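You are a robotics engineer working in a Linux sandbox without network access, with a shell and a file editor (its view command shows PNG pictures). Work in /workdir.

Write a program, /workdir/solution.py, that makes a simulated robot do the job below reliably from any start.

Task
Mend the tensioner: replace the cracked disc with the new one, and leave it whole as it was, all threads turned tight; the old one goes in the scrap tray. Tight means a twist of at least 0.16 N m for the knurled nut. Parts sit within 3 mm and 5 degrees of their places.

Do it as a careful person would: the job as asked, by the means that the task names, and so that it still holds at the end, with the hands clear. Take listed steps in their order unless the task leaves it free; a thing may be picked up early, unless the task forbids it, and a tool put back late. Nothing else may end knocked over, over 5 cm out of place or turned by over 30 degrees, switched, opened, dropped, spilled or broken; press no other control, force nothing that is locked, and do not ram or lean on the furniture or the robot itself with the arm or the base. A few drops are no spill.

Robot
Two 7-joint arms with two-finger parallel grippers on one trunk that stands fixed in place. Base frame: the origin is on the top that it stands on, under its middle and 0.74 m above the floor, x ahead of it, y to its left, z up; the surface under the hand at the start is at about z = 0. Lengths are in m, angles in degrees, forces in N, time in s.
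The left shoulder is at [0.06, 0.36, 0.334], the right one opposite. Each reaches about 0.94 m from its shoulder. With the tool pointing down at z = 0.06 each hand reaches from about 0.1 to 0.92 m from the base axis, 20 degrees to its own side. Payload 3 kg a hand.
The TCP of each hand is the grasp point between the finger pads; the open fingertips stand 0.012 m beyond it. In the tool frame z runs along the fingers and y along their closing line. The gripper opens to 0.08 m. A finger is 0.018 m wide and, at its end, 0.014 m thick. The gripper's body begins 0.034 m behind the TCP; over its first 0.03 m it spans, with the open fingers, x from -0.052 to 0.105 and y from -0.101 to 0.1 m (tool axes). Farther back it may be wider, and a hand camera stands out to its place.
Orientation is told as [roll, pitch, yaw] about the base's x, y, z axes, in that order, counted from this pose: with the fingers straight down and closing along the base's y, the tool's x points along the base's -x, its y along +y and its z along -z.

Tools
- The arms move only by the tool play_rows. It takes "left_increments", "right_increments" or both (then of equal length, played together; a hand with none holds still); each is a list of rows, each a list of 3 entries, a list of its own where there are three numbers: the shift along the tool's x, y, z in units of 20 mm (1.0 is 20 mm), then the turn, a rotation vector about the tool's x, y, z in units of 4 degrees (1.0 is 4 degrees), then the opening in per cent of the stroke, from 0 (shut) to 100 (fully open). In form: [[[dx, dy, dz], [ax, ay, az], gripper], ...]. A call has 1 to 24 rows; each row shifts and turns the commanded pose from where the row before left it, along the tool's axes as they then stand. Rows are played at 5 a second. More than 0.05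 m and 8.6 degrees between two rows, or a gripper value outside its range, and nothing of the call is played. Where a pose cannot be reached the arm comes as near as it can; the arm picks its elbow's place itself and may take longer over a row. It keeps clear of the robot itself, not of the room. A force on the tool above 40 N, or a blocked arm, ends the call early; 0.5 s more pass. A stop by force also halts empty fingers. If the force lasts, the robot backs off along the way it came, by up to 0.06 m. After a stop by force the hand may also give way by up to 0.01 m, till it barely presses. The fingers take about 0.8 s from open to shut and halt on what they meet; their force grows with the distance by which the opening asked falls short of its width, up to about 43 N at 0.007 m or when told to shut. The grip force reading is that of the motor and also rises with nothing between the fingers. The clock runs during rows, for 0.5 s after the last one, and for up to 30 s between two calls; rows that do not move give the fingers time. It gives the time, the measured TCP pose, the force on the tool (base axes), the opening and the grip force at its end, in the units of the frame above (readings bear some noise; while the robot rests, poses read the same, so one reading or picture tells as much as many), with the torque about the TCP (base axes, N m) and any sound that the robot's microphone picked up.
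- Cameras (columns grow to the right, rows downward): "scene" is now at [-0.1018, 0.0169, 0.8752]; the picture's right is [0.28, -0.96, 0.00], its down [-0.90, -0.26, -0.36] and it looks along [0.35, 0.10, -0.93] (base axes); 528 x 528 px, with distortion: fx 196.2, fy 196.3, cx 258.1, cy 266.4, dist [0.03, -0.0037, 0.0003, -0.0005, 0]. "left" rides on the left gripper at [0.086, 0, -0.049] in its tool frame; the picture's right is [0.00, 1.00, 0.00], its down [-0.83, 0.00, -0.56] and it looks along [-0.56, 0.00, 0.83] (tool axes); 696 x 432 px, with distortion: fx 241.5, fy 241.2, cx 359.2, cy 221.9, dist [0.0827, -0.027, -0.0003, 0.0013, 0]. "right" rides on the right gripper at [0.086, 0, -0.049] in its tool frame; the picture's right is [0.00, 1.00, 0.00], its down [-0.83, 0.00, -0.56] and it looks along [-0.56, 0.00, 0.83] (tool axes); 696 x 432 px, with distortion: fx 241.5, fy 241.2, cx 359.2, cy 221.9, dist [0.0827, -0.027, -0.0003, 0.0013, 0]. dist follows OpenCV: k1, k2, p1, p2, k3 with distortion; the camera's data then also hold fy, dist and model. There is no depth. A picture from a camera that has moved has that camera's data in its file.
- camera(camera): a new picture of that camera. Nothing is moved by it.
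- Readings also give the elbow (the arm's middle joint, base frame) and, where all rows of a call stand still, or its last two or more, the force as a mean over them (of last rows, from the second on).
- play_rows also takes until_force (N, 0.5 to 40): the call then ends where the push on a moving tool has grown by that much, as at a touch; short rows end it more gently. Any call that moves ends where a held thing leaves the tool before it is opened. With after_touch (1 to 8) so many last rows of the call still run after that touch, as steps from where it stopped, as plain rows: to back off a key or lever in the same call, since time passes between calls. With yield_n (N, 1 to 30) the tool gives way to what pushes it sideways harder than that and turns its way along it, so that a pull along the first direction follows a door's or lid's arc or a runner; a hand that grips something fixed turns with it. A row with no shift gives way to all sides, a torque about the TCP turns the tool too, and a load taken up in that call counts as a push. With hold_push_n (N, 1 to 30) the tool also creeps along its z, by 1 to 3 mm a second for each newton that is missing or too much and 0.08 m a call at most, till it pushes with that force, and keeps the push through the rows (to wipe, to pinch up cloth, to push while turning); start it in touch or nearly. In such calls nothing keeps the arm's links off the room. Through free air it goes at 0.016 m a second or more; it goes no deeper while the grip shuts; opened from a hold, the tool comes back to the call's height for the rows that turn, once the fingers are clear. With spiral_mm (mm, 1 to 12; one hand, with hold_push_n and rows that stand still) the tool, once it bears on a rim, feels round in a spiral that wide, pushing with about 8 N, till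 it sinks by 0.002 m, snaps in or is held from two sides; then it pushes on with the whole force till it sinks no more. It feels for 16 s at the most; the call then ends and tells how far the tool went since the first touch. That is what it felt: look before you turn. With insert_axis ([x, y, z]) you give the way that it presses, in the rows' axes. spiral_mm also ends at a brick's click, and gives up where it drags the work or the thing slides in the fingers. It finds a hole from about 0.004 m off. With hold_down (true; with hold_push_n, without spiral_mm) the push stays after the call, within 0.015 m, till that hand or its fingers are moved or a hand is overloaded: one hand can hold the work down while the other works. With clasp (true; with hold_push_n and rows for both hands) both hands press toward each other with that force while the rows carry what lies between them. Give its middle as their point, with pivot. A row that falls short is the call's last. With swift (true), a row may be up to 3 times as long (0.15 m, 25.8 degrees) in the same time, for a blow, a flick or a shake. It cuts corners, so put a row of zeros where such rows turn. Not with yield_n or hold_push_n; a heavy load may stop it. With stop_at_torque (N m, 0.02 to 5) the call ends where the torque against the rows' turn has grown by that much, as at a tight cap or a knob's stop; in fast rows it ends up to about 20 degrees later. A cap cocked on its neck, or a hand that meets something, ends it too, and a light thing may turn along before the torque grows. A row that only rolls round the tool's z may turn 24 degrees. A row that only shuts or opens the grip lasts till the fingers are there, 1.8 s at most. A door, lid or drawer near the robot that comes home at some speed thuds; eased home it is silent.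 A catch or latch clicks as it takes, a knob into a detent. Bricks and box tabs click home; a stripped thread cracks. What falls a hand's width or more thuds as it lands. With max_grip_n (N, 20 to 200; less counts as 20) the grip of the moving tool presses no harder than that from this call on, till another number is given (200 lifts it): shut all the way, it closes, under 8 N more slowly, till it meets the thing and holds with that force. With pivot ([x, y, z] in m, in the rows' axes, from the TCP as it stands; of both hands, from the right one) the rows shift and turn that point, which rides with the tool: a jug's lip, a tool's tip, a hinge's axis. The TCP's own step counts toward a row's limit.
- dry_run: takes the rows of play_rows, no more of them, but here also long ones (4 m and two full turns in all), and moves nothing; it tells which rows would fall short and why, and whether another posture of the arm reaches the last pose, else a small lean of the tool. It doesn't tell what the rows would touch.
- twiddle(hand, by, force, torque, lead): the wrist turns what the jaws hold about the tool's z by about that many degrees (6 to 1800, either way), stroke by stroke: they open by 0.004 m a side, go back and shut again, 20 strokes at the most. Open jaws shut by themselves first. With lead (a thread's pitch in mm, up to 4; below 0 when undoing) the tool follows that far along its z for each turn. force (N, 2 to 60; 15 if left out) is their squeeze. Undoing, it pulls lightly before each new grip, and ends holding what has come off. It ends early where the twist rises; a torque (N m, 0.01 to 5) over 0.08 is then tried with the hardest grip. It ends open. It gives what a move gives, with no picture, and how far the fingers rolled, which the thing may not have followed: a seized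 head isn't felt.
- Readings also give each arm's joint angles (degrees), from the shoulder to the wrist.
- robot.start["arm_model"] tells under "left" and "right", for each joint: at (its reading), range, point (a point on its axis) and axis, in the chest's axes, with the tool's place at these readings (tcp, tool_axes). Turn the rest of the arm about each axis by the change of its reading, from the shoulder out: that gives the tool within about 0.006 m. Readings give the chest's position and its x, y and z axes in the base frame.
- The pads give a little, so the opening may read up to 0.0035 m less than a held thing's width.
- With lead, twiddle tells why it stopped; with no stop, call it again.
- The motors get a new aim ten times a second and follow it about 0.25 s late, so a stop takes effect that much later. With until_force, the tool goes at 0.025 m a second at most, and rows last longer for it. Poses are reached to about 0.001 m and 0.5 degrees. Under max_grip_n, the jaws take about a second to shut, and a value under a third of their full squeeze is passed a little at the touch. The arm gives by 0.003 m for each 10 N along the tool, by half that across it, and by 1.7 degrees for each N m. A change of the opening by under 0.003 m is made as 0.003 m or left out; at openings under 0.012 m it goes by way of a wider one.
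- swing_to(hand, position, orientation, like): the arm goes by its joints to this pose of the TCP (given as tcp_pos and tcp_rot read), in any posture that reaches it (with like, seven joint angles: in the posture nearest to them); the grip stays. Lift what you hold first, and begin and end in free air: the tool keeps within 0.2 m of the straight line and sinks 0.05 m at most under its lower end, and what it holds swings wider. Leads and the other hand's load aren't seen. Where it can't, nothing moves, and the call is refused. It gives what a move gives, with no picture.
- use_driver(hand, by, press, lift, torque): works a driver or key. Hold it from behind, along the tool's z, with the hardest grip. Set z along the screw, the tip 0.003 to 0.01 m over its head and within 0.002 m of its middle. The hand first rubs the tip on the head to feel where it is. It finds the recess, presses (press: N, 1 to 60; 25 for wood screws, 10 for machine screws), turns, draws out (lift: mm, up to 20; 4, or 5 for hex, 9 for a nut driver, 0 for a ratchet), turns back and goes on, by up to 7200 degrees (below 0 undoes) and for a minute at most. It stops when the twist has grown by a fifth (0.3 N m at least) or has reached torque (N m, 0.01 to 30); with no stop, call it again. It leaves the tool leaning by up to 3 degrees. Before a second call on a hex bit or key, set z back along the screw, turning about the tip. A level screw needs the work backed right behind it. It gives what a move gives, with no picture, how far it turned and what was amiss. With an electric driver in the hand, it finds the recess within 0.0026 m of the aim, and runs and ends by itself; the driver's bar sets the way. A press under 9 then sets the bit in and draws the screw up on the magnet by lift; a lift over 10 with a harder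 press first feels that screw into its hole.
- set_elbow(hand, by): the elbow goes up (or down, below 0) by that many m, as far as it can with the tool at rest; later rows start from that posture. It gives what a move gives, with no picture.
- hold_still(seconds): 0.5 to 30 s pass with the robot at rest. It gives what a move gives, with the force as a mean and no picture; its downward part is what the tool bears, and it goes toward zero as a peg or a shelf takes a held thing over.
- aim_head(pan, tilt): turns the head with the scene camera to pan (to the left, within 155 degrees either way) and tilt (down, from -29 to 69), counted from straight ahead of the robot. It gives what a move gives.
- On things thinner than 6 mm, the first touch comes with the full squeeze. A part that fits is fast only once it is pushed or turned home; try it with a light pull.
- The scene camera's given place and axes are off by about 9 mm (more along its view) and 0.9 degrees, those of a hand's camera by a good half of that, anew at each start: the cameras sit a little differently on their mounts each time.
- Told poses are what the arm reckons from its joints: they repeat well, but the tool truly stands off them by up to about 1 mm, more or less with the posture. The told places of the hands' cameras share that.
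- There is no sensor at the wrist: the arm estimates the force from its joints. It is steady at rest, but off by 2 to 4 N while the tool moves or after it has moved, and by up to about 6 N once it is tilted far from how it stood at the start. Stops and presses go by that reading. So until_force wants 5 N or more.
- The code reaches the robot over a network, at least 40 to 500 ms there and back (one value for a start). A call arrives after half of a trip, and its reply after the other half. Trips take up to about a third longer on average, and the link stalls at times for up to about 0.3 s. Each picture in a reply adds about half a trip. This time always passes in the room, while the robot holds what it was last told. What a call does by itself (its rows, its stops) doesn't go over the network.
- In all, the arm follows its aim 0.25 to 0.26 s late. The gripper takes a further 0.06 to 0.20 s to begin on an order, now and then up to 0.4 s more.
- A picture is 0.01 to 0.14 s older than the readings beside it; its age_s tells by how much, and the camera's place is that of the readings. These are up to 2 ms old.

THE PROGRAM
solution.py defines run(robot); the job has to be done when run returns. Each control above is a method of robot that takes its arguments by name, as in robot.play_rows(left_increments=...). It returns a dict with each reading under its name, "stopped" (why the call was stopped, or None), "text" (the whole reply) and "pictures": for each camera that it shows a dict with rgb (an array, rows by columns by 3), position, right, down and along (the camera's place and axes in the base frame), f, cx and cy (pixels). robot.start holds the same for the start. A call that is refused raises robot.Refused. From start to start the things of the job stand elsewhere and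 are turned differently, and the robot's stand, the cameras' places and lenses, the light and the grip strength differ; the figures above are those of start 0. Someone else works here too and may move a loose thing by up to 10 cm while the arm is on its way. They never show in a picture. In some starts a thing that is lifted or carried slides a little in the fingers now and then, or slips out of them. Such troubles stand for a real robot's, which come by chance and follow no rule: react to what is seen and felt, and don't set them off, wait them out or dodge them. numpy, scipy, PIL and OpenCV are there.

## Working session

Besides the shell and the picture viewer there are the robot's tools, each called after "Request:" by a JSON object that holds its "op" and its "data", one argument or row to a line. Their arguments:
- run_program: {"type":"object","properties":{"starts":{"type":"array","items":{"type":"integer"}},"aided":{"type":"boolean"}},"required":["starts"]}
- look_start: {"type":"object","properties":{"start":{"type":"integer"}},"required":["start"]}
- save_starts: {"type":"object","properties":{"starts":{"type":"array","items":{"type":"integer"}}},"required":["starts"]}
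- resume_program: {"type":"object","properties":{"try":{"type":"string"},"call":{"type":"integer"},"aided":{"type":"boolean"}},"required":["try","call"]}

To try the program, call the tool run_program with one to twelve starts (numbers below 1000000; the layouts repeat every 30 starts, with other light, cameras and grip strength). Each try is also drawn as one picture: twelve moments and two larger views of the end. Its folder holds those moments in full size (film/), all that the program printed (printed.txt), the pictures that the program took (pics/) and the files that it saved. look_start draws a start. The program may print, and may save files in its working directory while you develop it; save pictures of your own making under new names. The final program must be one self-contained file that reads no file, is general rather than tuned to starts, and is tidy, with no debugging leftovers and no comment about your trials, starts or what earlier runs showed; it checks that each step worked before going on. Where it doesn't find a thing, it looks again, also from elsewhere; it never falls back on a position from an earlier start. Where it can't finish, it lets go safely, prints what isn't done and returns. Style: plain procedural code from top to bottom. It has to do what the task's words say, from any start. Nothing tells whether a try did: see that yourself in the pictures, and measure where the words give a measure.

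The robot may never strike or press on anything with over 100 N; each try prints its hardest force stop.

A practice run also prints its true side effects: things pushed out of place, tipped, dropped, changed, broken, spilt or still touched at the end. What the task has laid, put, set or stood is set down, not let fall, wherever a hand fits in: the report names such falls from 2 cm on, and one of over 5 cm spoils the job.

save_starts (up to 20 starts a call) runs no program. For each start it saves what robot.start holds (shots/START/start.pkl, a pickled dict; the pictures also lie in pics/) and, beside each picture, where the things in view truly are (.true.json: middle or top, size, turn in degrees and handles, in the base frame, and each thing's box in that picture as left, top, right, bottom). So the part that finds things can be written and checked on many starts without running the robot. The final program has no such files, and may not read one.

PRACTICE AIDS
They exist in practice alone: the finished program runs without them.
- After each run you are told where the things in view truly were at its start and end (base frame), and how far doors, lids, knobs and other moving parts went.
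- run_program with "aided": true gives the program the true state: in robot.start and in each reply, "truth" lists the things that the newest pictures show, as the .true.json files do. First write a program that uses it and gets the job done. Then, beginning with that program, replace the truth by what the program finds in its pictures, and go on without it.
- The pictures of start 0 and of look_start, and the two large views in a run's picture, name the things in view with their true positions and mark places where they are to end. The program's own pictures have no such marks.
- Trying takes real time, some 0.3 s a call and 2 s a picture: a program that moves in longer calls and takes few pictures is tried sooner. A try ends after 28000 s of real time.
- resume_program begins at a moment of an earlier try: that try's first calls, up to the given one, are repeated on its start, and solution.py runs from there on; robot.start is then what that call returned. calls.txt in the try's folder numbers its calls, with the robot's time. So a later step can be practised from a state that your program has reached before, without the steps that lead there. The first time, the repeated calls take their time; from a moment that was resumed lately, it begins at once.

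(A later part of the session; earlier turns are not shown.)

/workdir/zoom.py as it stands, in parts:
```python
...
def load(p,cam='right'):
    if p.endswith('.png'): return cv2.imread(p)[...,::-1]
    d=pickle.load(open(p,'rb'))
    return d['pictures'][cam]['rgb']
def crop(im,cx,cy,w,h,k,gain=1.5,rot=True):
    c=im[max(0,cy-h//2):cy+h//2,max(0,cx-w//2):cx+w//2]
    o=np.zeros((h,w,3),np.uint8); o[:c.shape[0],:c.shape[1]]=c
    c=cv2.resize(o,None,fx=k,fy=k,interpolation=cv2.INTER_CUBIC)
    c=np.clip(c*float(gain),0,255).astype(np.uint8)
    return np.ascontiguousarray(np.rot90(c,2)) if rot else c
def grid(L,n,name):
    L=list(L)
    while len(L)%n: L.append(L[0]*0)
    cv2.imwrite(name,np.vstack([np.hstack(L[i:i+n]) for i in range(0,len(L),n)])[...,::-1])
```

```bash
cd /workdir && cat aided.py && cat vis0.py zoom.py
```

```text
NAME = dict(nut='knurled nut', weight='brass weight', old='cracked disc', new='disc', base='tensioner base')
PART = dict(nut=(0.014, 0.016, 0.073, 0.0145), weight=(0.017, 0.016, 0.056, 0.016), old=(0.023, 0.011, 0.045, 0.0142), new=(0.023, 0.011, 0.045, 0.0142))
HIGH = 0.125
LAST = {}
def snap(arm, tag, cam=None):
    r = arm.robot.camera(camera=cam or arm.hand)
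    dump(arm, r, tag)
    for k, t in TRUTH.items():
        if 'centre' in t:
            c = np.array(t['centre'])
            if k in LAST and np.linalg.norm(c - LAST[k]) > 0.004 and k != NAME.get(arm.held):
                print('MOVED', k, LAST[k], c, t['tilt'], 'at', tag)
            LAST[k] = c
def cen(n): return np.array(TRUTH[NAME.get(n, n)]['centre'])
def local(n, pts):
    t = TRUTH[n]; a = math.radians(t['yaw'])
    return np.array(t['centre'][:2]) + np.array(pts) @ np.array([[math.cos(a), math.sin(a)], [-math.sin(a), math.cos(a)]])
def box(a, b):
    return [(x, y) for x in np.linspace(-a, a, 13) for y in np.linspace(-b, b, 13) if abs(x) == a or abs(y) == b]
def obstacles(skip=None):
    O = [(*cen('base')[:2], 0.023, 0.09)] if skip != 'stack' else []
    O += [(*p, 0.008, 0.053) for p in local('tensioner base', [(0.06, 0), (-0.06, 0)])]
    O += [(*p, 0.002, 0.016) for p in local('tensioner base', box(0.07, 0.045))]
    O += [(*p, 0.002, 0.025) for p in local('scrap tray', box(0.065, 0.055))]
    O += [(*p, 0.004, 0.016) for p in local('tensioner parts board', [(0.042, -0.042), (-0.042, -0.042), (-0.042, 0.042)])]
    for z in (0.02, 0.06, 0.1, 0.14, 0.2, 0.265):
        O += [(*p, 0.005, z + 0.02) for p in local('tensioner leaflet', [(x, -0.096 + 0.56 * z) for x in np.linspace(-0.21, 0.21, 22)])]
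    for n in PART:
        if n != skip and np.linalg.norm(cen(n)[:2] - cen('base')[:2]) > 0.01 and cen(n)[2] < 0.04:
            O.append((*cen(n)[:2], PART[n][0], cen(n)[2] + 0.008))
    return np.array(O)
def clearance(O, pos, yaw, gap):
    d = (np.c_[O[:, :2] - pos[:2], np.zeros(len(O))]) @ axes([0, 0, yaw])
    def to_box(x0, x1, y0, y1, bottom):
        dx = np.maximum(np.maximum(x0 - d[:, 0], d[:, 0] - x1), 0)
        dy = np.maximum(np.maximum(y0 - abs(d[:, 1]), abs(d[:, 1]) - y1), 0)
        return np.maximum(np.hypot(dx, dy) - O[:, 2], 4 * (bottom - O[:, 3])).min()
    return min(to_box(-0.009, 0.009, gap / 2 - 0.006, gap / 2 + 0.014, pos[2] - 0.012) / 0.008, to_box(-0.052, 0.105, 0, 0.101, pos[2] + 0.034) / 0.025, 1.0)
def best_yaw(arm, pos, gap, skip):
    O = obstacles(skip)
    ys = sorted(-arm.side * np.arange(-60, 181, 10), key=lambda y: -clearance(O, pos, y, gap) + abs(y) / 2000)
    for y in ys:
        if can_reach(arm, [(at(pos, HIGH), [0, 0, y]), (pos, [0, 0, y])]):
            print('yaw', y, 'clear %.2f' % clearance(O, pos, y, gap))
            return float(y)
    raise RuntimeError('no yaw')
def travel(arm, xy, yaw, gap=None):
    ok = arm.pos[2] > HIGH - 0.002 or move(arm, at(arm.pos, HIGH), step=0.03)
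    return ok and move(arm, at(xy, HIGH), [0, 0, yaw], gap)
def pick(arm, n):
    r, h, home, g = PART[n]
    for attempt in range(4):
        c = cen(n); pos = at(c, c[2] - h / 2 + g); gap = 2 * r + 0.013
        on_post = c[2] > 0.04 and np.linalg.norm(c[:2] - cen('base')[:2]) < 0.005
        travel(arm, c, best_yaw(arm, pos, gap, 'stack' if on_post else n), gap)
        if not on_post:
            snap(arm, n + '_high')
            if np.linalg.norm(cen(n) - c) > 0.004: continue
            move(arm, pos + [0, 0, 0.04])
        snap(arm, n + '_hover')
        if np.linalg.norm(cen(n) - c) > 0.004: continue
        move(arm, pos, step=0.02)
        snap(arm, n + '_open')
        if np.linalg.norm(cen(n) - c) > 0.004: continue
        move(arm, gap=2 * r - 0.007); arm.held = n; log(arm, 'grip', NAME[n])
        if abs(reading(arm, 'width') - 2 * r) < 0.004:
            move(arm, at(arm.pos, HIGH), step=0.012 if on_post else 0.03); log(arm, 'lifted', NAME[n]); snap(arm, n + '_held')
            if holding(arm, n): return
        move(arm, gap=gap); move(arm, at(arm.pos, HIGH)); snap(arm, n + '_lost'); snap(arm, n + '_lostscene', 'scene')
    raise RuntimeError('pick ' + n)
def holding(arm, n):
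    ok = abs(reading(arm, 'width') - 2 * PART[n][0]) < 0.004 and np.linalg.norm(cen(n) - arm.pos) < 0.025
    if not ok:
        log(arm, 'LOST', NAME[n])
    return ok
def lost(arm, n):
    move(arm, gap=0.06); move(arm, at(arm.pos, HIGH)); snap(arm, n + '_lost'); snap(arm, n + '_lostscene', 'scene'); log(arm, 'after loss', NAME[n])
    if TRUTH[NAME[n]]['tilt'] > 10 and (n == 'nut' or TRUTH[NAME[n]]['tilt'] < 170): raise RuntimeError('tilted ' + n)
    pick(arm, n)
def set_down(arm, n, where, floor):
    r, h, home, g = PART[n]
    while True:
        xy = where()
        travel(arm, xy, best_yaw(arm, at(xy, floor + g), 2 * r + 0.012, n))
        if holding(arm, n):
            snap(arm, n + '_over')
            if np.linalg.norm(where() - xy) > 0.01: continue
            move(arm, at(xy, floor + g + 0.012)); log(arm, 'low', NAME[n])
            if holding(arm, n): break
        lost(arm, n)
    move(arm, at(xy, floor + g - 0.01), until_force=5)
    move(arm, gap=2 * r + 0.012); move(arm, arm.pos + [0, 0, 0.04]); snap(arm, n + '_down'); arm.held = None; log(arm, 'set', NAME[n])
def spot(arm, n):
    O = obstacles(n); b = cen('base')[:2]
    F = np.r_[O[:, :2], local('tensioner parts board', box(0.085, 0.085)), [cen('tensioner parts board')[:2]], [[0.03, 0], [0.1, 0.33], [0.1, -0.33]]]
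    C = [np.array([x, y]) for x in np.arange(0.15, 0.45, 0.02) for y in np.arange(-0.4, 0.4, 0.02)]
    C = [c for c in C if np.linalg.norm(F - c, axis=1).min() > 0.06 and c[0] < cen('tensioner leaflet')[0] - 0.12]
    for c in sorted(C, key=lambda c: np.linalg.norm(c - b)):
        if clearance(O, at(c, 0.014), 0, 0.05) >= 1 and can_reach(arm, [(at(c, HIGH), [0, 0, 0]), (at(c, 0.012), [0, 0, 0])]):
            return c
def fit(arm, n):
    r, h, home, g = PART[n]
    while True:
        b = cen('base')
        travel(arm, b, best_yaw(arm, at(b, home + g), 2 * r + 0.012, 'stack'))
        if holding(arm, n):
            snap(arm, n + '_post'); log(arm, 'over post', NAME[n], NAME['base'])
            if np.linalg.norm(cen('base') - b) > 0.004: continue
            off = cen(n) - arm.pos; off[:2] *= (np.abs(off[:2]) > 0.0012)
            bottom = off[2] - h / 2
            move(arm, at(b[:2] - off[:2], 0.094 - bottom))
            goal = home + (0.0078 if n == 'nut' else 0) - bottom
            move(arm, at(arm.pos, goal - 0.005), until_force=6); log(arm, 'pressed', NAME[n])
            if holding(arm, n): break
        lost(arm, n)
    if arm.pos[2] > goal + 0.003:
        play(arm, [row((0, 0, 0), (0, 0, 0), arm.gap)] * 2, hold_push_n=6, spiral_mm=5); resync(arm); log(arm, 'spiral', NAME[n])
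    move(arm, gap=2 * r + 0.012); move(arm, at(arm.pos, HIGH), step=0.03); snap(arm, n + '_fitted'); arm.held = None; log(arm, 'fitted', NAME[n])
def wrist_range(arm, pos):
    ends = []
    for sign in (-1, 1):
        rows = way_rows(arm, [(pos, arm.ang)]); n = len(rows)
        k = rows_in_reach(arm, rows + roll_rows(sign * 200, arm.gap, 10)) - n
        ends.append(arm.ang[2] + sign * (10 * k - 10))
    print('range', ends)
    lo, hi = ends
    mid = np.clip(-arm.side * 60, lo + min(120, (hi - lo) / 2), hi - min(120, (hi - lo) / 2))
    return max(lo, mid - 120), min(hi, mid + 120)
def stroke(arm, a, b, z, push, grip):
    rows = [row((0, 0, 0), (0, 0, 0), 0.037), row((0, 0, arm.pos[2] - z), (0, 0, 0), 0.037)] + roll_rows(a - arm.ang[2], 0.037)
    rows += [row((0, 0, 0), (0, 0, 0), grip), row((0, 0, push), (0, 0, 0), grip)] + roll_rows(b - a, grip)
    arm.gap = grip
    if play(arm, rows):
        arm.pos, arm.ang = at(arm.pos, z - push), arm.ang + [0, 0, b - arm.ang[2]]
    else:
        raise RuntimeError('stroke')
    log(arm, 'stroke', NAME['nut'], NAME['base'])

def run(robot):
    keep(robot.start)
    arms = [new_arm(robot, h) for h in ('left', 'right')]
    for arm in arms:
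        arm.held = None
        move(arm, at(arm.pos, 0.35), [0, 0, 0])
    for arm in sorted(arms, key=lambda a: -a.side * a.pos[1]):
        move(arm, [0.42, arm.side * 0.56, 0.35])
    snap(arm, 'scene', 'scene')
    arm = arms[0] if cen('base')[1] > 0.03 else arms[1]
    move(arm, [0.24, cen('base')[1] * 0.5, 0.33], [0, 20, 0]); snap(arm, 'overview'); log(arm, 'overview')
    if 'tensioner parts board' not in TRUTH or 'scrap tray' not in TRUTH: raise RuntimeError('truth')
    move(arm, at(cen('base'), 0.20), [0, 0, 0], 0.041); snap(arm, 'stack_high')
    for i in range(3):
        b = cen('base'); move(arm, at(b, HIGH)); snap(arm, 'stack')
        if np.linalg.norm(cen('base') - b) < 0.002: break
    lo, hi = wrist_range(arm, at(b, 0.087))
    for y in (hi, (hi + lo) / 2, lo):
        roll_to(arm, y); snap(arm, 'cal')
    move(arm, at(b, HIGH) - 0.06 * axes(arm.ang)[:, 0]); snap(arm, 'cal')
    b = cen('base'); move(arm, at(b, HIGH))
    move(arm, at(b, 0.087), step=0.02); snap(arm, 'nut_open'); arm.held = 'nut'
    turned = 0
    while turned < 2300:
        stroke(arm, lo, hi, 0.087 + min(turned / 360 * 0.00125, 0.0075), 0, 0 if turned == 0 else 0.023)
        turned += hi - lo
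    if not move(arm, arm.pos + [0, 0, 0.005], until_force=6): raise RuntimeError('still on')
    move(arm, at(b, HIGH), step=0.012); log(arm, 'lifted', NAME['nut']); roll_to(arm, 0); snap(arm, 'nut_held')
    s = spot(arm, 'nut'); set_down(arm, 'nut', lambda: s, 0)
    pick(arm, 'weight'); s = spot(arm, 'weight'); set_down(arm, 'weight', lambda: s, 0)
    pick(arm, 'old'); set_down(arm, 'old', lambda: cen('scrap tray')[:2], 0.004)
    pick(arm, 'new'); fit(arm, 'new')
    pick(arm, 'weight'); fit(arm, 'weight')
    pick(arm, 'nut'); fit(arm, 'nut')
    b = cen('base'); roll_to(arm, hi); move(arm, at(b, 0.095), step=0.02); arm.held = 'nut'
    turned = 0
    while turned < 2200:
        stroke(arm, hi, lo, 0.095 - min(turned / 360 * 0.00125, 0.0075), 0.0012, 0.023)
        turned += hi - lo
    move(arm, gap=0.037); move(arm, at(b, 0.087)); roll_to(arm, (hi + lo) / 2 + 45)
    arm.reply = robot.twiddle(hand=arm.hand, by=60, force=15, torque=0.22, lead=1.25); resync(arm); log(arm, 'twiddle', NAME['nut'], NAME['base'])
    move(arm, at(arm.pos, HIGH), gap=0.045); snap(arm, 'end'); move(arm, at(arm.pos, 0.25))
import pickle, numpy as np, cv2
from scipy.spatial.transform import Rotation as Rot
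from scipy.optimize import least_squares
def getpic(path, cam=None):
    d = pickle.load(open(path, 'rb'))
    cam = cam or list(d['pictures'])[0]
    return d['pictures'][cam], d
def frame(pic, fix):
    R = np.array([pic['right'], pic['down'], pic['along']], float).T
    return np.array(pic['position']) + R @ fix[:3], R @ Rot.from_rotvec(fix[3:6]).as_matrix()
def project(pic, fix, X):
    p, R = frame(pic, fix)
    c = (X - p) @ R
    x, y = c[..., 0] / c[..., 2], c[..., 1] / c[..., 2]
    k1, k2, p1, p2, k3 = pic['dist']
    r2 = x * x + y * y
    k = 1 + r2 * (k1 + r2 * (k2 + r2 * k3))
    return np.stack([pic['f'] * (x * k + 2 * p1 * x * y + p2 * (r2 + 2 * x * x)) + pic['cx'], pic['fy'] * (y * k + p1 * (r2 + 2 * y * y) + 2 * p2 * x * y) + pic['cy']], -1)
def ray(pic, fix, uv):
    p, R = frame(pic, fix)
    K = np.array([[pic['f'], 0, pic['cx']], [0, pic['fy'], pic['cy']], [0, 0, 1]])
    n = cv2.undistortPoints(np.array(uv, float).reshape(-1, 1, 2), K, np.array(pic['dist'])).reshape(-1, 2)
    return p, np.c_[n, np.ones(len(n))] @ R.T
def onplane(pic, fix, uv, z):
    p, d = ray(pic, fix, uv)
    return p + d * ((z - p[2]) / d[:, 2:])
TH = np.linspace(0, 2 * np.pi, 180, endpoint=False)
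def ring(r, z):
    return np.c_[r * np.cos(TH), r * np.sin(TH), np.full(len(TH), z)]
import pickle,cv2,numpy as np
def load(p,cam='right'):
    if p.endswith('.png'): return cv2.imread(p)[...,::-1]
    d=pickle.load(open(p,'rb'))
    return d['pictures'][cam]['rgb']
def crop(im,cx,cy,w,h,k,gain=1.5,rot=True):
    c=im[max(0,cy-h//2):cy+h//2,max(0,cx-w//2):cx+w//2]
    o=np.zeros((h,w,3),np.uint8); o[:c.shape[0],:c.shape[1]]=c
    c=cv2.resize(o,None,fx=k,fy=k,interpolation=cv2.INTER_CUBIC)
    c=np.clip(c*float(gain),0,255).astype(np.uint8)
    return np.ascontiguousarray(np.rot90(c,2)) if rot else c
def grid(L,n,name):
    L=list(L)
    while len(L)%n: L.append(L[0]*0)
    cv2.imwrite(name,np.vstack([np.hstack(L[i:i+n]) for i in range(0,len(L),n)])[...,::-1])
```

```bash
cd /workdir && ls runs runs/014_start9 runs/014_start5 runs/014_start7 && cat runs/014_start9/printed.txt | cut -c1-220 | head -120; cat shots/3/pics/*scene*.true.json | head -c 3000
```

```text
runs:
002_start1
004_start0
005_start0
006_start0
007_start0
008_start10
008_start5
008_start9
009_start0
010_start0
011_start0
012_start0
013_start0
014_start5
014_start7
014_start9
015_start5

runs/014_start5:
calls.txt
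film
film.png
pics
printed.txt
solution.py
v01_scene.pkl
v02_overview.pkl
v03_stack_high.pkl
v04_stack.pkl
v05_cal.pkl
v06_cal.pkl
v07_cal.pkl
v08_cal.pkl
v09_nut_open.pkl
v10_nut_held.pkl
v11_nut_lost.pkl
v12_nut_lostscene.pkl
v13_nut_high.pkl
v14_nut_hover.pkl
v15_nut_open.pkl
v16_nut_held.pkl
v17_nut_over.pkl
v18_nut_down.pkl
v19_weight_hover.pkl
v20_weight_open.pkl
v21_weight_held.pkl
v22_weight_over.pkl
v23_weight_down.pkl
v24_old_hover.pkl
v25_old_open.pkl
v26_old_held.pkl

runs/014_start7:
calls.txt
film
film.png
pics
printed.txt
solution.py
v01_scene.pkl
v02_overview.pkl
v03_stack_high.pkl
v04_stack.pkl
v05_cal.pkl
v06_cal.pkl
v07_cal.pkl
v08_cal.pkl
v09_nut_open.pkl
v10_nut_held.pkl
v11_nut_lost.pkl
v12_nut_lostscene.pkl
v13_nut_high.pkl
v14_nut_hover.pkl
v15_nut_open.pkl
v16_nut_held.pkl
v17_nut_over.pkl
v18_nut_down.pkl
v19_weight_hover.pkl
v20_weight_open.pkl
v21_weight_held.pkl
v22_weight_lost.pkl
v23_weight_lostscene.pkl
v24_weight_high.pkl
v25_weight_hover.pkl
v26_weight_open.pkl
v27_weight_held.pkl
v28_weight_over.pkl
v29_weight_down.pkl
v30_old_hover.pkl
v31_old_open.pkl
v32_old_held.pkl

runs/014_start9:
calls.txt
film
film.png
pics
printed.txt
solution.py
v01_scene.pkl
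v02_overview.pkl
v03_stack_high.pkl
v04_stack.pkl
v05_cal.pkl
v06_cal.pkl
v07_cal.pkl
v08_cal.pkl
v09_nut_open.pkl
v10_nut_held.pkl
v11_nut_lost.pkl
v12_nut_lostscene.pkl
v13_nut_high.pkl
v14_nut_hover.pkl
v15_nut_open.pkl
v16_nut_held.pkl
v17_nut_over.pkl
v18_nut_down.pkl
v19_weight_hover.pkl
v20_weight_open.pkl
v21_weight_held.pkl
v22_weight_lost.pkl
v23_weight_lostscene.pkl
v24_weight_hover.pkl
v25_weight_open.pkl
v26_weight_held.pkl
v27_weight_lost.pkl
v28_weight_lostscene.pkl
v29_weight_high.pkl
v30_weight_hover.pkl
v31_weight_open.pkl
v32_weight_held.pkl
v33_weight_over.pkl
v34_weight_down.pkl
v35_old_hover.pkl
v36_old_open.pkl
v37_old_held.pkl
v38_old_lost.pkl
v39_old_lostscene.pkl
v40_old_hover.pkl
v41_old_open.pkl
v42_old_held.pkl
v43_old_lost.pkl
v44_old_lostscene.pkl
v45_old_high.pkl
v46_old_hover.pkl
v47_old_open.pkl
v48_old_held.pkl
v49_old_over.pkl
v50_old_down.pkl
v51_new_high.pkl
v52_new_hover.pkl
v53_new_open.pkl
v54_new_held.pkl
v55_new_post.pkl
v56_new_fitted.pkl
v57_weight_high.pkl
v58_weight_hover.pkl
v59_weight_high.pkl
v60_weight_hover.pkl
v61_weight_open.pkl
v62_weight_held.pkl
v63_weight_lost.pkl
v64_weight_lostscene.pkl
v65_weight_hover.pkl
v66_weight_open.pkl
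v67_weight_held.pkl
v68_weight_post.pkl
v69_weight_fitted.pkl
v70_nut_high.pkl
v71_nut_hover.pkl
v72_nut_open.pkl
v73_nut_held.pkl
v74_nut_lost.pkl
v75_nut_lostscene.pkl
v76_nut_hover.pkl
v77_nut_open.pkl
v78_nut_held.pkl
v79_nut_post.pkl
v80_nut_fitted.pkl
v81_end.pkl
overview t11/15 [241.2 -30.4 329.7] [-0.4 19.7 -0.4] w 0.0799 0.1  
range [np.float64(-70.0), np.float64(190.0)]
stroke t28/55 [132.3 -61.8  87.2] [   0.     0.2 -179.4] w 0.0266 44.3 knu[132, -62, 82]/162/0 ten[132, -62, 43]/-80/0 
stroke t35/78 [133.  -62.1  88.2] [   0.2    0.3 -179.9] w 0.0266 26.0 knu[132, -62, 83]/43/0 ten[132, -62, 43]/-80/0 
stroke t42/108 [132.7 -62.   88.9] [-2.000e-01  1.000e-01 -1.796e+02] w 0.0266 26.6 knu[132, -62, 83]/-76/0 ten[132, -62, 43]/-80/0 
stroke t49/133 [132.5 -62.1  89.6] [   0.     0.2 -179.7] w 0.0266 26.6 knu[132, -62, 84]/165/0 ten[132, -62, 43]/-80/0 
stroke t56/158 [132.8 -61.9  90.4] [ 0.000e+00  1.000e-01 -1.793e+02] w 0.0266 26.1 knu[132, -62, 85]/46/0 ten[132, -62, 43]/-80/0 
stroke t63/187 [132.5 -62.2  91.1] [ 1.000e-01  2.000e-01 -1.798e+02] w 0.0266 26.3 knu[132, -62, 86]/-74/0 ten[132, -62, 43]/-80/0 
stroke t69/215 [132.6 -62.1  92. ] [   0.     0.2 -179.9] w 0.0266 26.4 knu[132, -62, 87]/166/0 ten[132, -62, 43]/-80/0 
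stroke t76/245 [132.6 -62.1  92.7] [ 1.000e-01  0.000e+00 -1.799e+02] w 0.0266 26.0 knu[132, -62, 88]/45/0 ten[132, -62, 43]/-80/0 
stroke t83/273 [132.4 -61.8  93.5] [ 1.000e-01  1.000e-01 -1.799e+02] w 0.0266 26.8 knu[132, -62, 88]/-74/0 ten[132, -62, 43]/-80/0 
stroke t89/293 [132.4 -61.7  93.6] [   0.     0.2 -179.9] w 0.0266 26.2 knu[132, -62, 89]/166/0 ten[132, -62, 43]/-80/0 
lifted t91/298 [132.5 -62.1 124.6] [  0.    0.2 179.8] w 0.0266 26.3 knu[132, -62, 120]/165/0 
yaw 0 clear 1.00
LOST t94/306 [290.9 -59.7 125.3] [-0.1 -0.2 -0.1] w 0.0266 26.6 knu[291, -60, 120]/-15/0 
after loss t96/311 [290.7 -59.8 125.2] [-0.1 -0.2 -0.1] w 0.0596 0.3 knu[291, -60, 8]/-15/0 
yaw 0 clear 1.00
grip t102/321 [291.3 -59.6  13.8] [-0.1 -0.2 -0.1] w 0.0266 43.7 knu[291, -60, 8]/-15/0 
lifted t104/326 [291.1 -59.9 124.3] [-0.1 -0.2 -0.1] w 0.0266 43.2 knu[291, -60, 118]/-15/0 
yaw 0 clear 1.00
low t106/332 [290.4 -60.2  25.7] [ 0.  -0.2 -0.2] w 0.0266 43.1 knu[290, -60, 20]/-15/0 
stop t108/335 [290.5 -59.4  13.8] [-0.1 -0.2 -0.1] w 0.0266 43.1  ["stopped in row 1 (right hand): the force on the tool changed by as much as was asked; the commanded pose now lies on the row's line, as far along as t"]
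set t110/338 [290.7 -60.2  54.2] [-0.1 -0.2 -0.2] w 0.0396 0.1 knu[290, -60, 8]/-15/0 
yaw 0 clear 1.00
grip t115/351 [133.  -62.3  72.5] [0.  0.1 0. ] w 0.0329 43.5 bra[133, -62, 64]/-80/0 
stop t117/355 [133.1 -62.8 124.6] [0.3 0.  0. ] w 0.0274 0.0  ['stopped in row 5 (right hand): the held thing left the tool; the commanded pose is now the measured one']
lifted t117/355 [133.1 -62.8 124.6] [0.3 0.  0. ] w 0.0274 0.0 bra[132, -62, 64]/-80/0 ['stopped in row 5 (right hand): the held thing left the tool; the commanded pose is now the measured one']
LOST t117/356 [133.1 -62.8 124.6] [0.3 0.  0. ] w 0.0274 0.0 bra[132, -62, 64]/-80/0 ['stopped in row 5 (right hand): the held thing left the tool; the commanded pose is now the measured one']
yaw 0 clear 1.00
grip t123/368 [133.2 -62.2  72.5] [0.  0.1 0. ] w 0.0329 43.8 bra[133, -62, 64]/-79/0 
lifted t124/373 [132.2 -61.9 125.2] [-0.1  0.2  0. ] w 0.0326 42.6 bra[132, -62, 117]/-78/0 
yaw 0 clear 1.00
LOST t126/377 [310.6  -0.5 124.9] [0.  0.1 0. ] w 0.0326 42.5 bra[311, 0, 117]/-78/0 
after loss t128/381 [309.8  -0.8 125. ] [ 0.   0.  -0.1] w 0.0596 0.0 bra[306, -2, 8]/-78/0 
yaw -10 clear 1.00
grip t133/387 [305.9  -2.9  15.4] [ -0.1   0.1 -10.1] w 0.0333 43.2 bra[306, -3, 8]/-79/0 
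lifted t134/390 [305.6  -2.7 125.2] [ -0.1   0.1 -10.1] w 0.0329 42.8 bra[306, -3, 118]/-81/0 
yaw 0 clear 1.00
low t137/395 [ 3.11e+02 -2.00e-01  2.77e+01] [-0.1  0.1 -0.2] w 0.0329 42.2 bra[311, 0, 21]/-71/0 
stop t138/397 [ 3.108e+02 -1.000e-01  1.460e+01] [-0.1  0.1 -0.2] w 0.0326 41.3  ["stopped in row 1 (right hand): the force on the tool changed by as much as was asked; the commanded pose now lies on the row's line, as f
set t140/400 [310.3  -0.7  55.3] [-0.1  0.1 -0.2] w 0.0455 0.0 bra[310, 0, 8]/-76/0 
yaw -10 clear 1.00
grip t146/409 [131.9 -63.1  60. ] [-0.1 -0.2 -9.8] w 0.044 43.1 cra[132, -63, 51]/-81/0 
stop t148/413 [131.1 -62.8 124.9] [ 0.1 -0.2 -9.8] w 0.0392 0.0  ['stopped in row 6 (right hand): the held thing left the tool; the commanded pose is now the measured one']
lifted t148/413 [131.1 -62.8 124.9] [ 0.1 -0.2 -9.8] w 0.0392 0.0 cra[133, -63, 51]/-81/0 ['stopped in row 6 (right hand): the held thing left the tool; the commanded pose is now the measured one']
LOST t148/413 [131.1 -62.8 124.9] [ 0.1 -0.2 -9.8] w 0.0392 0.0 cra[133, -63, 51]/-81/0 ['stopped in row 6 (right hand): the held thing left the tool; the commanded pose is now the measured one']
yaw -20 clear 1.00
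grip t154/423 [133.2 -63.4  59.7] [ -0.1  -0.2 -19.8] w 0.0448 43.2 cra[132, -63, 51]/-82/0 
lifted t156/427 [132.9 -62.9 125.7] [ -0.1  -0.2 -19.8] w 0.0448 43.6 cra[132, -63, 116]/-82/0 
yaw 0 clear 1.00
LOST t158/431 [236.6 142.4 124.6] [0.1 0.1 0. ] w 0.0448 41.8 cra[236, 143, 115]/-67/0 
after loss t160/435 [236.6 142.5 125.8] [0.1 0.  0. ] w 0.0596 0.1 cra[244, 159, 10]/-67/0 
yaw 40 clear 1.00
grip t166/446 [244.1 158.9  19.4] [ 0.1  0.  39.9] w 0.0437 42.5 cra[244, 159, 10]/-67/0 
lifted t167/450 [243.6 158.6 126.2] [ 0.1  0.  40. ] w 0.0437 43.0 cra[244, 159, 116]/-67/0 
yaw 0 clear 1.00
low t170/459 [237.8 142.4  31.2] [0.  0.  0.2] w 0.0437 42.8 cra[238, 143, 21]/-106/0 
stop t171/464 [237.5 142.8  19. ] [0.  0.  0.2] w 0.0437 43.2  ["stopped in row 1 (right hand): the force on the tool changed by as much as was asked; the commanded pose now lies on the row's line, as far along as t"]
set t173/469 [237.  142.7  59.2] [0.1 0.  0.2] w 0.0577 0.0 cra[237, 143, 10]/-106/0 
yaw 110 clear 1.00
grip t182/483 [ 256.2 -182.1   22.7] [0.000e+00 1.000e-01 1.097e+02] w 0.0437 42.7 dis[256, -182, 14]/-56/0 
lifted t183/486 [ 255.9 -182.3  125.5] [  0.    0.  109.7] w 0.0437 42.4 dis[256, -183, 117]/-56/0 
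yaw 60 clear 1.00
stop t187/497 [132.9 -64.1 125.4] [ 0.1  0.  60.9] w 0.0437 42.7  ["right hand out of reach, approached as far as the arm can: row 7 (row 7: the arm would meet the robot's body; short by 0.003 m and 1.0 degrees)"]
over post t187/498 [132.9 -64.1 125.4] [ 0.1  0.  60.9] w 0.0437 42.7 dis[132, -64, 116]/-105/0 ten[132, -62, 43]/-80/0 ["right hand out of reach, approached as far as the arm can: row 7 (row 7: the arm would meet the ro
stop t193/514 [132.7 -61.9  59.1] [ 0.1 -0.1 60.6] w 0.0437 43.3  ["stopped in row 2 (right hand): the force on the tool changed by as much as was asked; the commanded pose now lies on the row's line, as far along as t"]
pressed t193/514 [132.7 -61.9  59.1] [ 0.1 -0.1 60.6] w 0.0437 43.3 dis[132, -63, 51]/-105/0 ["stopped in row 2 (right hand): the force on the tool changed by as much as was asked; the commanded pose now lies on the row'
fitted t195/518 [132.5 -62.3 125.1] [ 0.1 -0.2 60.6] w 0.0577 0.0 dis[132, -63, 51]/-105/0 
yaw 0 clear 1.00
MOVED brass weight [0.31  0.    0.008] [ 0.347 -0.051  0.008] 0 at weight_hover
yaw 10 clear 0.95
grip t206/538 [347.2 -51.2  16.3] [-0.1  0.2 10.2] w 0.0333 43.5 bra[347, -51, 8]/-75/0 
lifted t207/541 [346.2 -51.  125. ] [-0.2  0.2 10.1] w 0.0333 44.0 bra[347, -51, 117]/-75/0 
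yaw 0 clear 1.00
LOST t209/547 [132.1 -62.3 125.2] [-0.3  0.1  0.2] w 0.0329 42.0 bra[132, -62, 117]/-81/0 
after loss t211/552 [132.1 -62.3 125.4] [-0.2  0.   0.2] w 0.0599 0.0 bra[133, -63, 64]/-81/0 
yaw 0 clear 1.00
grip t215/562 [132.4 -62.9  72. ] [-0.2  0.   0.2] w 0.0329 43.6 bra[132, -63, 64]/-81/0 
lifted t217/566 [132.8 -63.4 124.8] [-0.3  0.   0.2] w 0.0329 43.0 bra[133, -63, 117]/-81/0 
yaw 0 clear 1.00
over post t218/570 [131.7 -62.  124.6] [-0.2  0.   0.2] w 0.0329 43.9 bra[132, -62, 117]/-81/0 ten[132, -62, 43]/-80/0 
stop t221/578 [131.7 -62.2  76.2] [-0.1  0.  -0.2] w 0.0329 42.1  ["stopped in row 1 (right hand): the force on the tool changed by as much as was asked; the commanded pose now lies on the row's line, as far along as t"]
pressed t221/578 [131.7 -62.2  76.2] [-0.1  0.  -0.2] w 0.0329 42.1 bra[132, -62, 70]/-77/0 ["stopped in row 1 (right hand): the force on the tool changed by as much as was asked; the commanded pose now lies on the row's
stop t224/598 [131.6 -62.7  68.4] [ 0.   0.  -0.6] w 0.0326 40.8  ['the right tool went since the first touch: [-0.0002, -0.0009, -0.0017]', 'stops so far: 1, the hardest at 67 N', 'stopped in row 2 (right hand): the for
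spiral t224/598 [131.6 -62.7  68.4] [ 0.   0.  -0.6] w 0.0326 40.8 bra[132, -63, 64]/-76/0 ['the right tool went since the first touch: [-0.0002, -0.0009, -0.0017]', 'stops so far: 1, the hardest at 67 N', 'stopped in ro
fitted t227/603 [131.7 -62.9 125.2] [ 0.1 -0.1 -0.6] w 0.0455 0.1 bra[132, -63, 64]/-76/0 ['stops so far: 1, the hardest at 67 N']
yaw 0 clear 1.00
grip t232/612 [290.4 -60.4  15. ] [ 0.2 -0.1  0. ] w 0.0266 42.8 knu[290, -61, 8]/-15/0 ['stops so far: 1, the hardest at 67 N']
lifted t234/616 [290.2 -61.1 124.7] [ 0.1 -0.1  0. ] w 0.0266 42.8 knu[289, -61, 118]/-15/0 ['stops so far: 1, the hardest at 67 N']
yaw 0 clear 1.00
LOST t235/620 [132.1 -63.9 124.8] [ 0.2 -0.2  0.1] w 0.0266 43.2 knu[131, -64, 118]/-15/0 ['stops so far: 1, the hardest at 67 N']
after loss t237/625 [132.3 -63.7 124.8] [ 0.1 -0.1  0. ] w 0.0596 0.2 knu[132, -63, 88]/-14/0 ['stops so far: 1, the hardest at 67 N']
yaw 0 clear 1.00
grip t241/636 [132.5 -63.   94.1] [ 0.2 -0.1  0.1] w 0.0266 43.0 knu[132, -63, 88]/-15/0 ['stops so far: 1, the hardest at 67 N']
lifted t242/643 [132.5 -64.  125.1] [ 0.2 -0.1  0. ] w 0.0266 43.6 knu[132, -64, 120]/-15/0 ['stops so far: 1, the hardest at 67 N']
MOVED tensioner base [ 0.132 -0.063  0.043] [ 0.131 -0.067  0.043] 0 at nut_held
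MOVED disc [ 0.132 -0.062  0.05 ] [ 0.132 -0.067  0.05 ] 0 at nut_held
yaw 0 clear 1.00
over post t243/646 [131.2 -67.7 124.6] [ 0.1 -0.1  0. ] w 0.0266 43.8 knu[131, -68, 119]/-15/0 ten[131, -67, 43]/-79/0 ['stops so far: 1, the hardest at 67 N']
stop t245/654 [131.3 -67.3  93.7] [ 0.1 -0.2  0.1] w 0.0266 43.4  ['stops so far: 1, the hardest at 67 N', "stopped in row 1 (right hand): the force on the tool changed by as much as was asked; the commanded pose now lie
pressed t245/654 [131.3 -67.3  93.7] [ 0.1 -0.2  0.1] w 0.0266 43.4 knu[131, -67, 88]/-15/0 ['stops so far: 1, the hardest at 67 N', "stopped in row 1 (right hand): the force on the tool changed by as much as was asked; 
fitted t248/661 [131.6 -67.3 125.4] [ 0.2 -0.2  0.1] w 0.0396 0.1 knu[131, -67, 88]/-15/0 ['stops so far: 1, the hardest at 67 N']
stroke t255/683 [131.2 -67.3  94.1] [  0.1  -0.1 -60. ] w 0.0266 26.7 knu[131, -67, 88]/105/0 ten[131, -67, 43]/-79/0 ['stops so far: 1, the hardest at 67 N']
stroke t261/705 [131.4 -67.   92.8] [  0.1   0.1 -60.3] w 0.0266 26.8 knu[131, -67, 87]/-135/0 ten[131, -67, 43]/-79/0 ['stops so far: 1, the hardest at 67 N']
stroke t267/732 [131.6 -67.6  92.2] [  0.    0.  -60.4] w 0.0266 26.5 knu[131, -67, 86]/-15/0 ten[131, -67, 43]/-79/0 ['stops so far: 1, the hardest at 67 N']
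stroke t274/756 [131.3 -67.4  91.4] [  0.   -0.1 -60.2] w 0.0266 26.4 knu[131, -67, 85]/105/0 ten[131, -67, 43]/-79/0 ['stops so far: 1, the hardest at 67 N']
stroke t280/781 [131.6 -67.3  90.8] [  0.    0.  -60.3] w 0.0266 26.3 knu[131, -67, 84]/-136/0 ten[131, -67, 43]/-79/0 ['stops so far: 1, the hardest at 67 N']
stroke t286/809 [131.6 -67.3  90.5] [  0.1  -0.1 -60.2] w 0.0266 26.4 knu[131, -67, 83]/-16/0 ten[131, -67, 43]/-79/0 ['stops so far: 1, the hardest at 67 N']
stroke t293/836 [131.6 -67.2  89.3] [  0.1  -0.1 -60.3] w 0.0266 26.1 knu[131, -67, 83]/104/0 ten[131, -67, 43]/-79/0 ['stops so far: 1, the hardest at 67 N']
stroke t299/862 [131.5 -67.4  88.5] [  0.   -0.1 -60.5] w 0.0266 26.6 knu[131, -67, 82]/-136/0 ten[131, -67, 43]/-79/0 ['stops so far: 1, the hardest at 67 N']
stroke t306/887 [131.6 -67.5  87.9] [  0.1  -0.1 -59.6] w 0.0266 26.1 knu[131, -67, 81]/-14/0 ten[131, -67, 43]/-79/0 ['stops so far: 1, the hardest at 67 N']
stroke t312/914 [131.2 -67.8  85.9] [  0.2   0.1 -59.7] w 0.027 26.5 knu[131, -67, 81]/-40/0 ten[131, -67, 43]/-103/0 ['stops so far: 1, the hardest at 67 N']
twiddle t328/964 [130.7 -67.5  87.1] [-0.1 -0.3 90.6] w 0.0433 0.0 knu[131, -67, 81]/-39/0 ten[131, -67, 43]/-103/0 ['stops so far: 1, the hardest at 67 N', 'fingers rolled: 11.0', 'strokes: 2', 'stopped: the twist at th
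{"time_s": 0.0, "things": [{"name": "tensioner base", "centre": [0.282, -0.074, 0.043], "size": [0.14, 0.09, 0.087], "yaw": -115.0, "tilt": 0, "foot_top_z": [0.0, 0.087], "box": [238, 235, 281, 266]}, {"name": "disc", "centre": [0.317, -0.306, 0.014], "size": [0.046, 0.046, 0.011], "yaw": -42.0, "tilt": 0, "foot_top_z": [0.008, 0.019], "box": [312, 227, 324, 238]}, {"name": "brass weight", "centre": [0.282, -0.074, 0.064], "size": [0.034, 0.034, 0.016], "yaw": -115.0, "tilt": 0, "foot_top_z": [0.056, 0.072], "box": [254, 241, 264, 249]}, {"name": "knurled nut", "centre": [0.282, -0.074, 0.081], "size": [0.028, 0.028, 0.016], "yaw": -115.0, "tilt": 0, "foot_top_z": [0.073, 0.089], "box": [255, 237, 263, 245]}, {"name": "cracked disc", "centre": [0.282, -0.074, 0.05], "size": [0.046, 0.046, 0.011], "yaw": -115.0, "tilt": 0, "foot_top_z": [0.045, 0.056], "box": [253, 241, 266, 252]}, {"name": "scrap tin", "top": [0.322, 0.145, 0.004], "size": [0.124, 0.104], "yaw": -83.0}, {"name": "tensioner leaflet", "centre": [0.574, -0.148, 0.133], "size": [0.42, 0.193, 0.265], "yaw": -103.0, "tilt": 0, "foot_top_z": [0.0, 0.265], "box": [205, 115, 335, 207]}, {"name": "tensioner parts board", "centre": [0.322, -0.282, 0.008], "size": [0.17, 0.17, 0.016], "yaw": -86.0, "tilt": 0, "foot_top_z": [0.0, 0.016], "box": [284, 211, 340, 258]}]}
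```

View /workdir/start0/pics/000_scene.png

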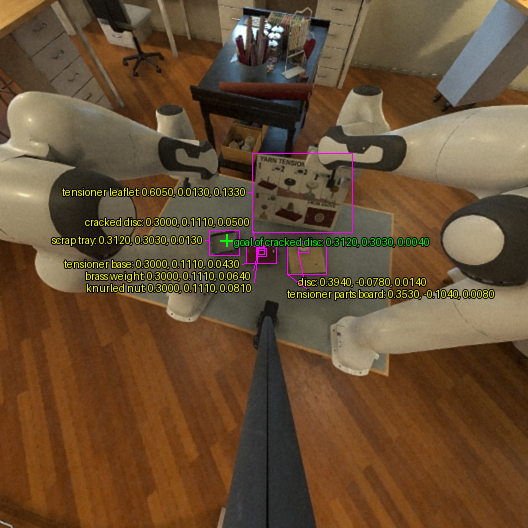

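```bash
cd /workdir && cat > tmp/g1.py <<'E'
import sys; sys.path.insert(0,'/workdir')
from zoom import *
L=[]
for s in (5,7,9):
    for f in ('v02_overview','v03_stack_high'):
        d=pickle.load(open(f'runs/014_start{s}/{f}.pkl','rb'))
        im=list(d['pictures'].values())[0]['rgb']
        L.append(np.ascontiguousarray(np.rot90(im,2)))
grid(L,2,'tmp/a.png')
E
python3 tmp/g1.py
```

```text
(no output)
```

View /workdir/tmp/a.png

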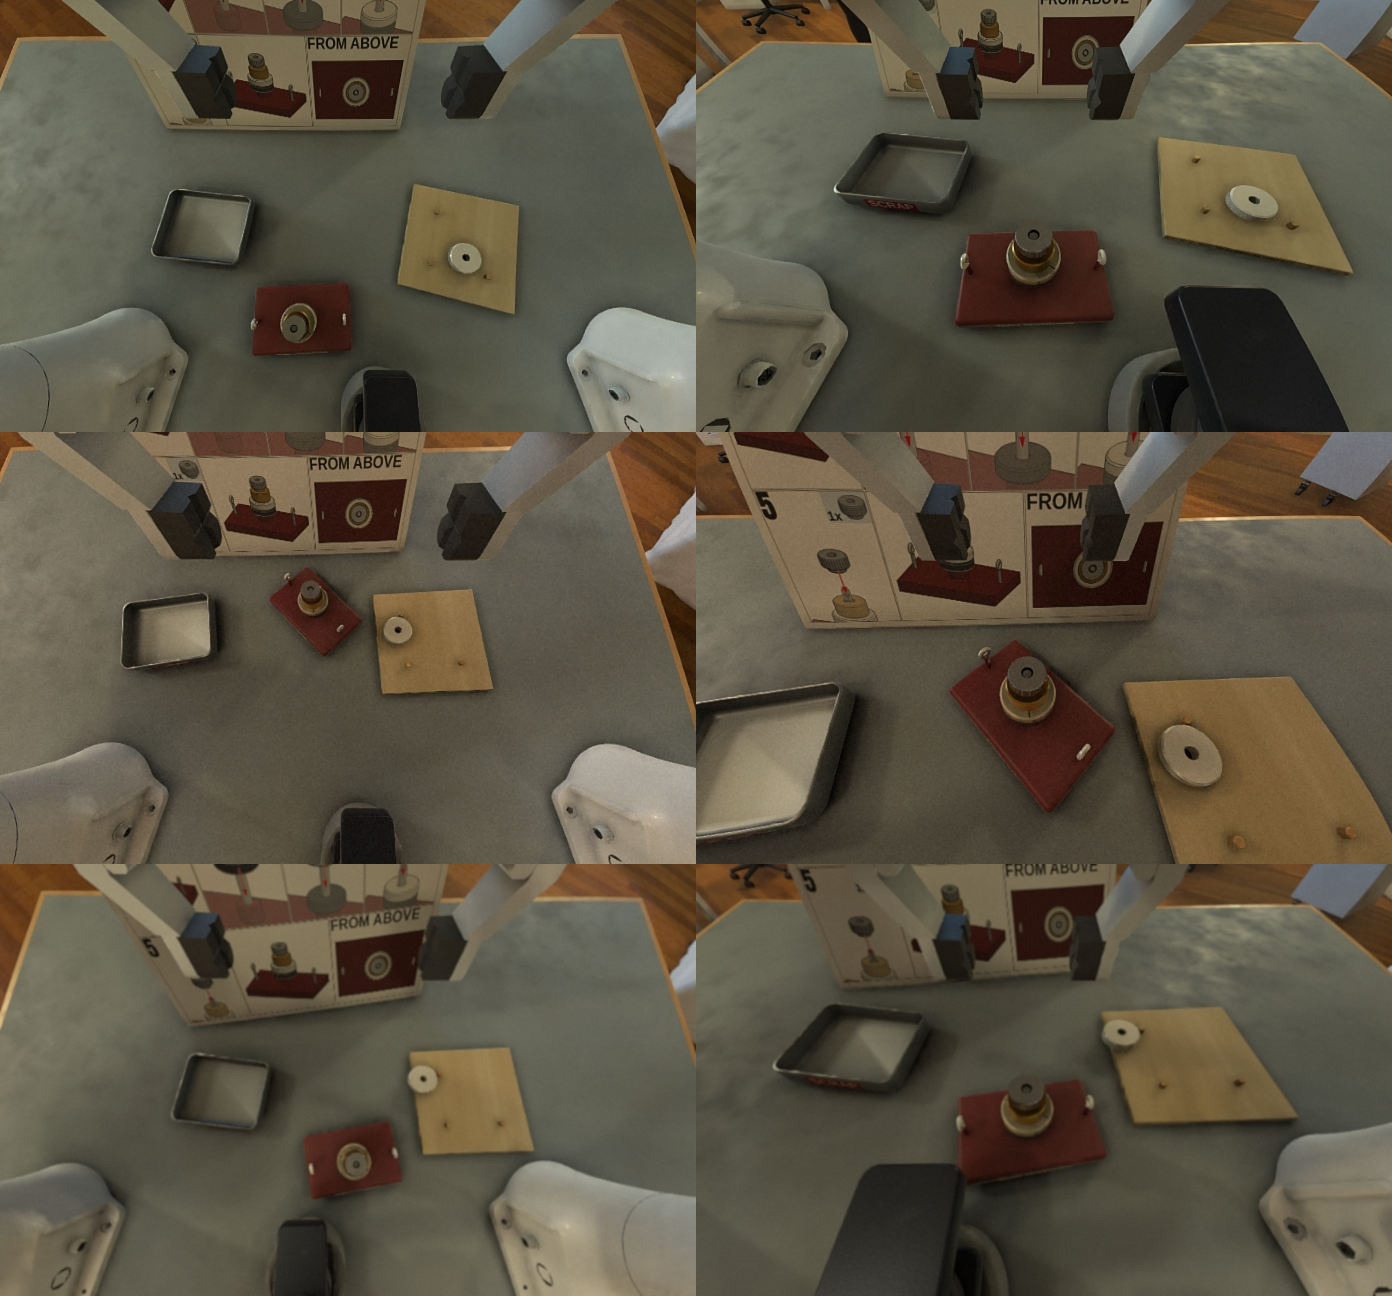

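```bash
cd /workdir && cat > tmp/g2.py <<'E'
import sys; sys.path.insert(0,'/workdir')
from zoom import *
from vis0 import *
import glob
def show(s,ids,name,n=4,w=180,h=150,k=2):
    L=[]
    for i in ids:
        f=glob.glob(f'runs/014_start{s}/v{i:02d}_*.pkl')[0]
        d=pickle.load(open(f,'rb'))
        pic=list(d['pictures'].values())[0]
        im=pic['rgb']
        c=crop(im,int(pic['cx']),int(pic['cy'])+30,w,h,k,1.4)
        cv2.putText(c,f.split('/')[-1][:-4],(3,14),0,0.5,(255,255,0),1)
        L.append(c)
    grid(L,n,name)
if __name__=='__main__':
    show(int(sys.argv[1]),[int(a) for a in sys.argv[2].split(',')],'tmp/a.png',4,180,240,2)
E
python3 tmp/g2.py 9 4,5,8,9,10,13,14,15,24,25,26,35
```

```text
(no output)
```

View /workdir/tmp/a.png

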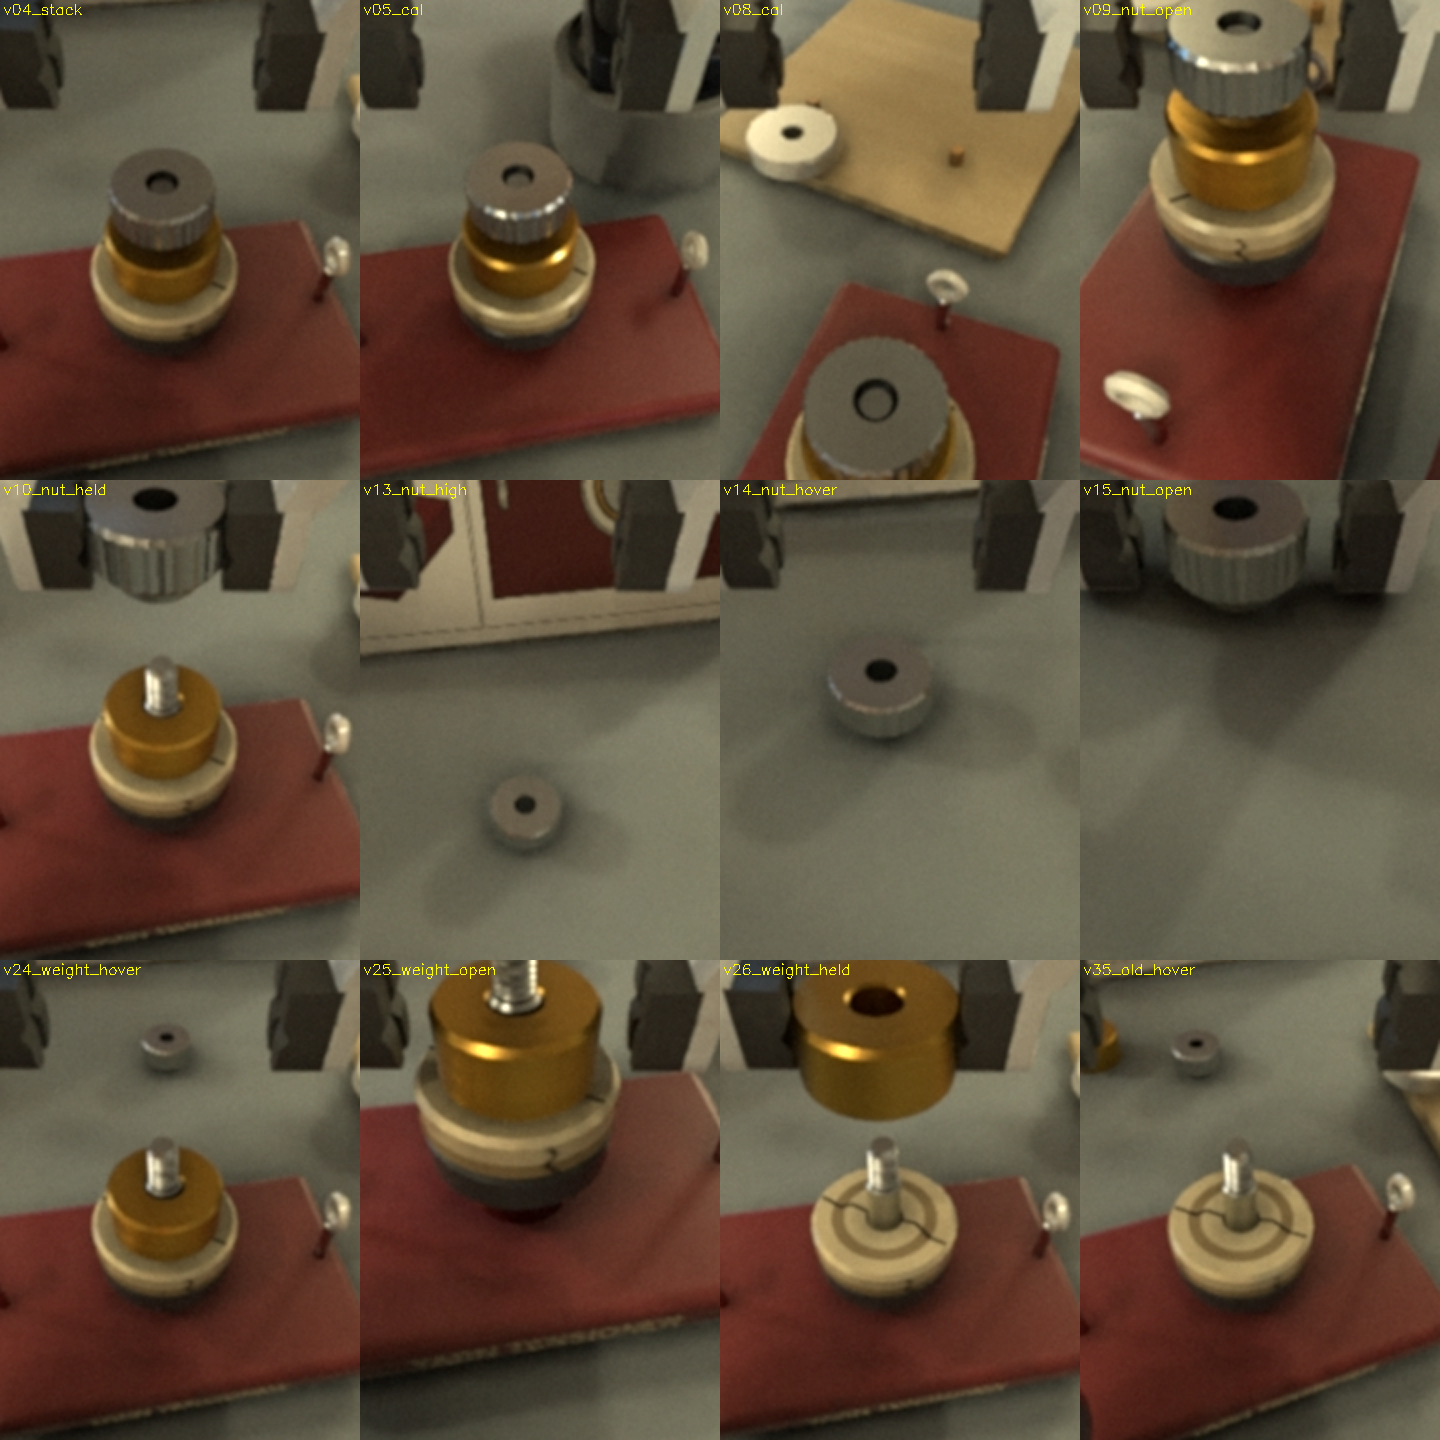

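```bash
cd /workdir && python3 tmp/g2.py 9 37,49,50,51,52,53,55,56,57,60,68,79
```

```text
(no output)
```

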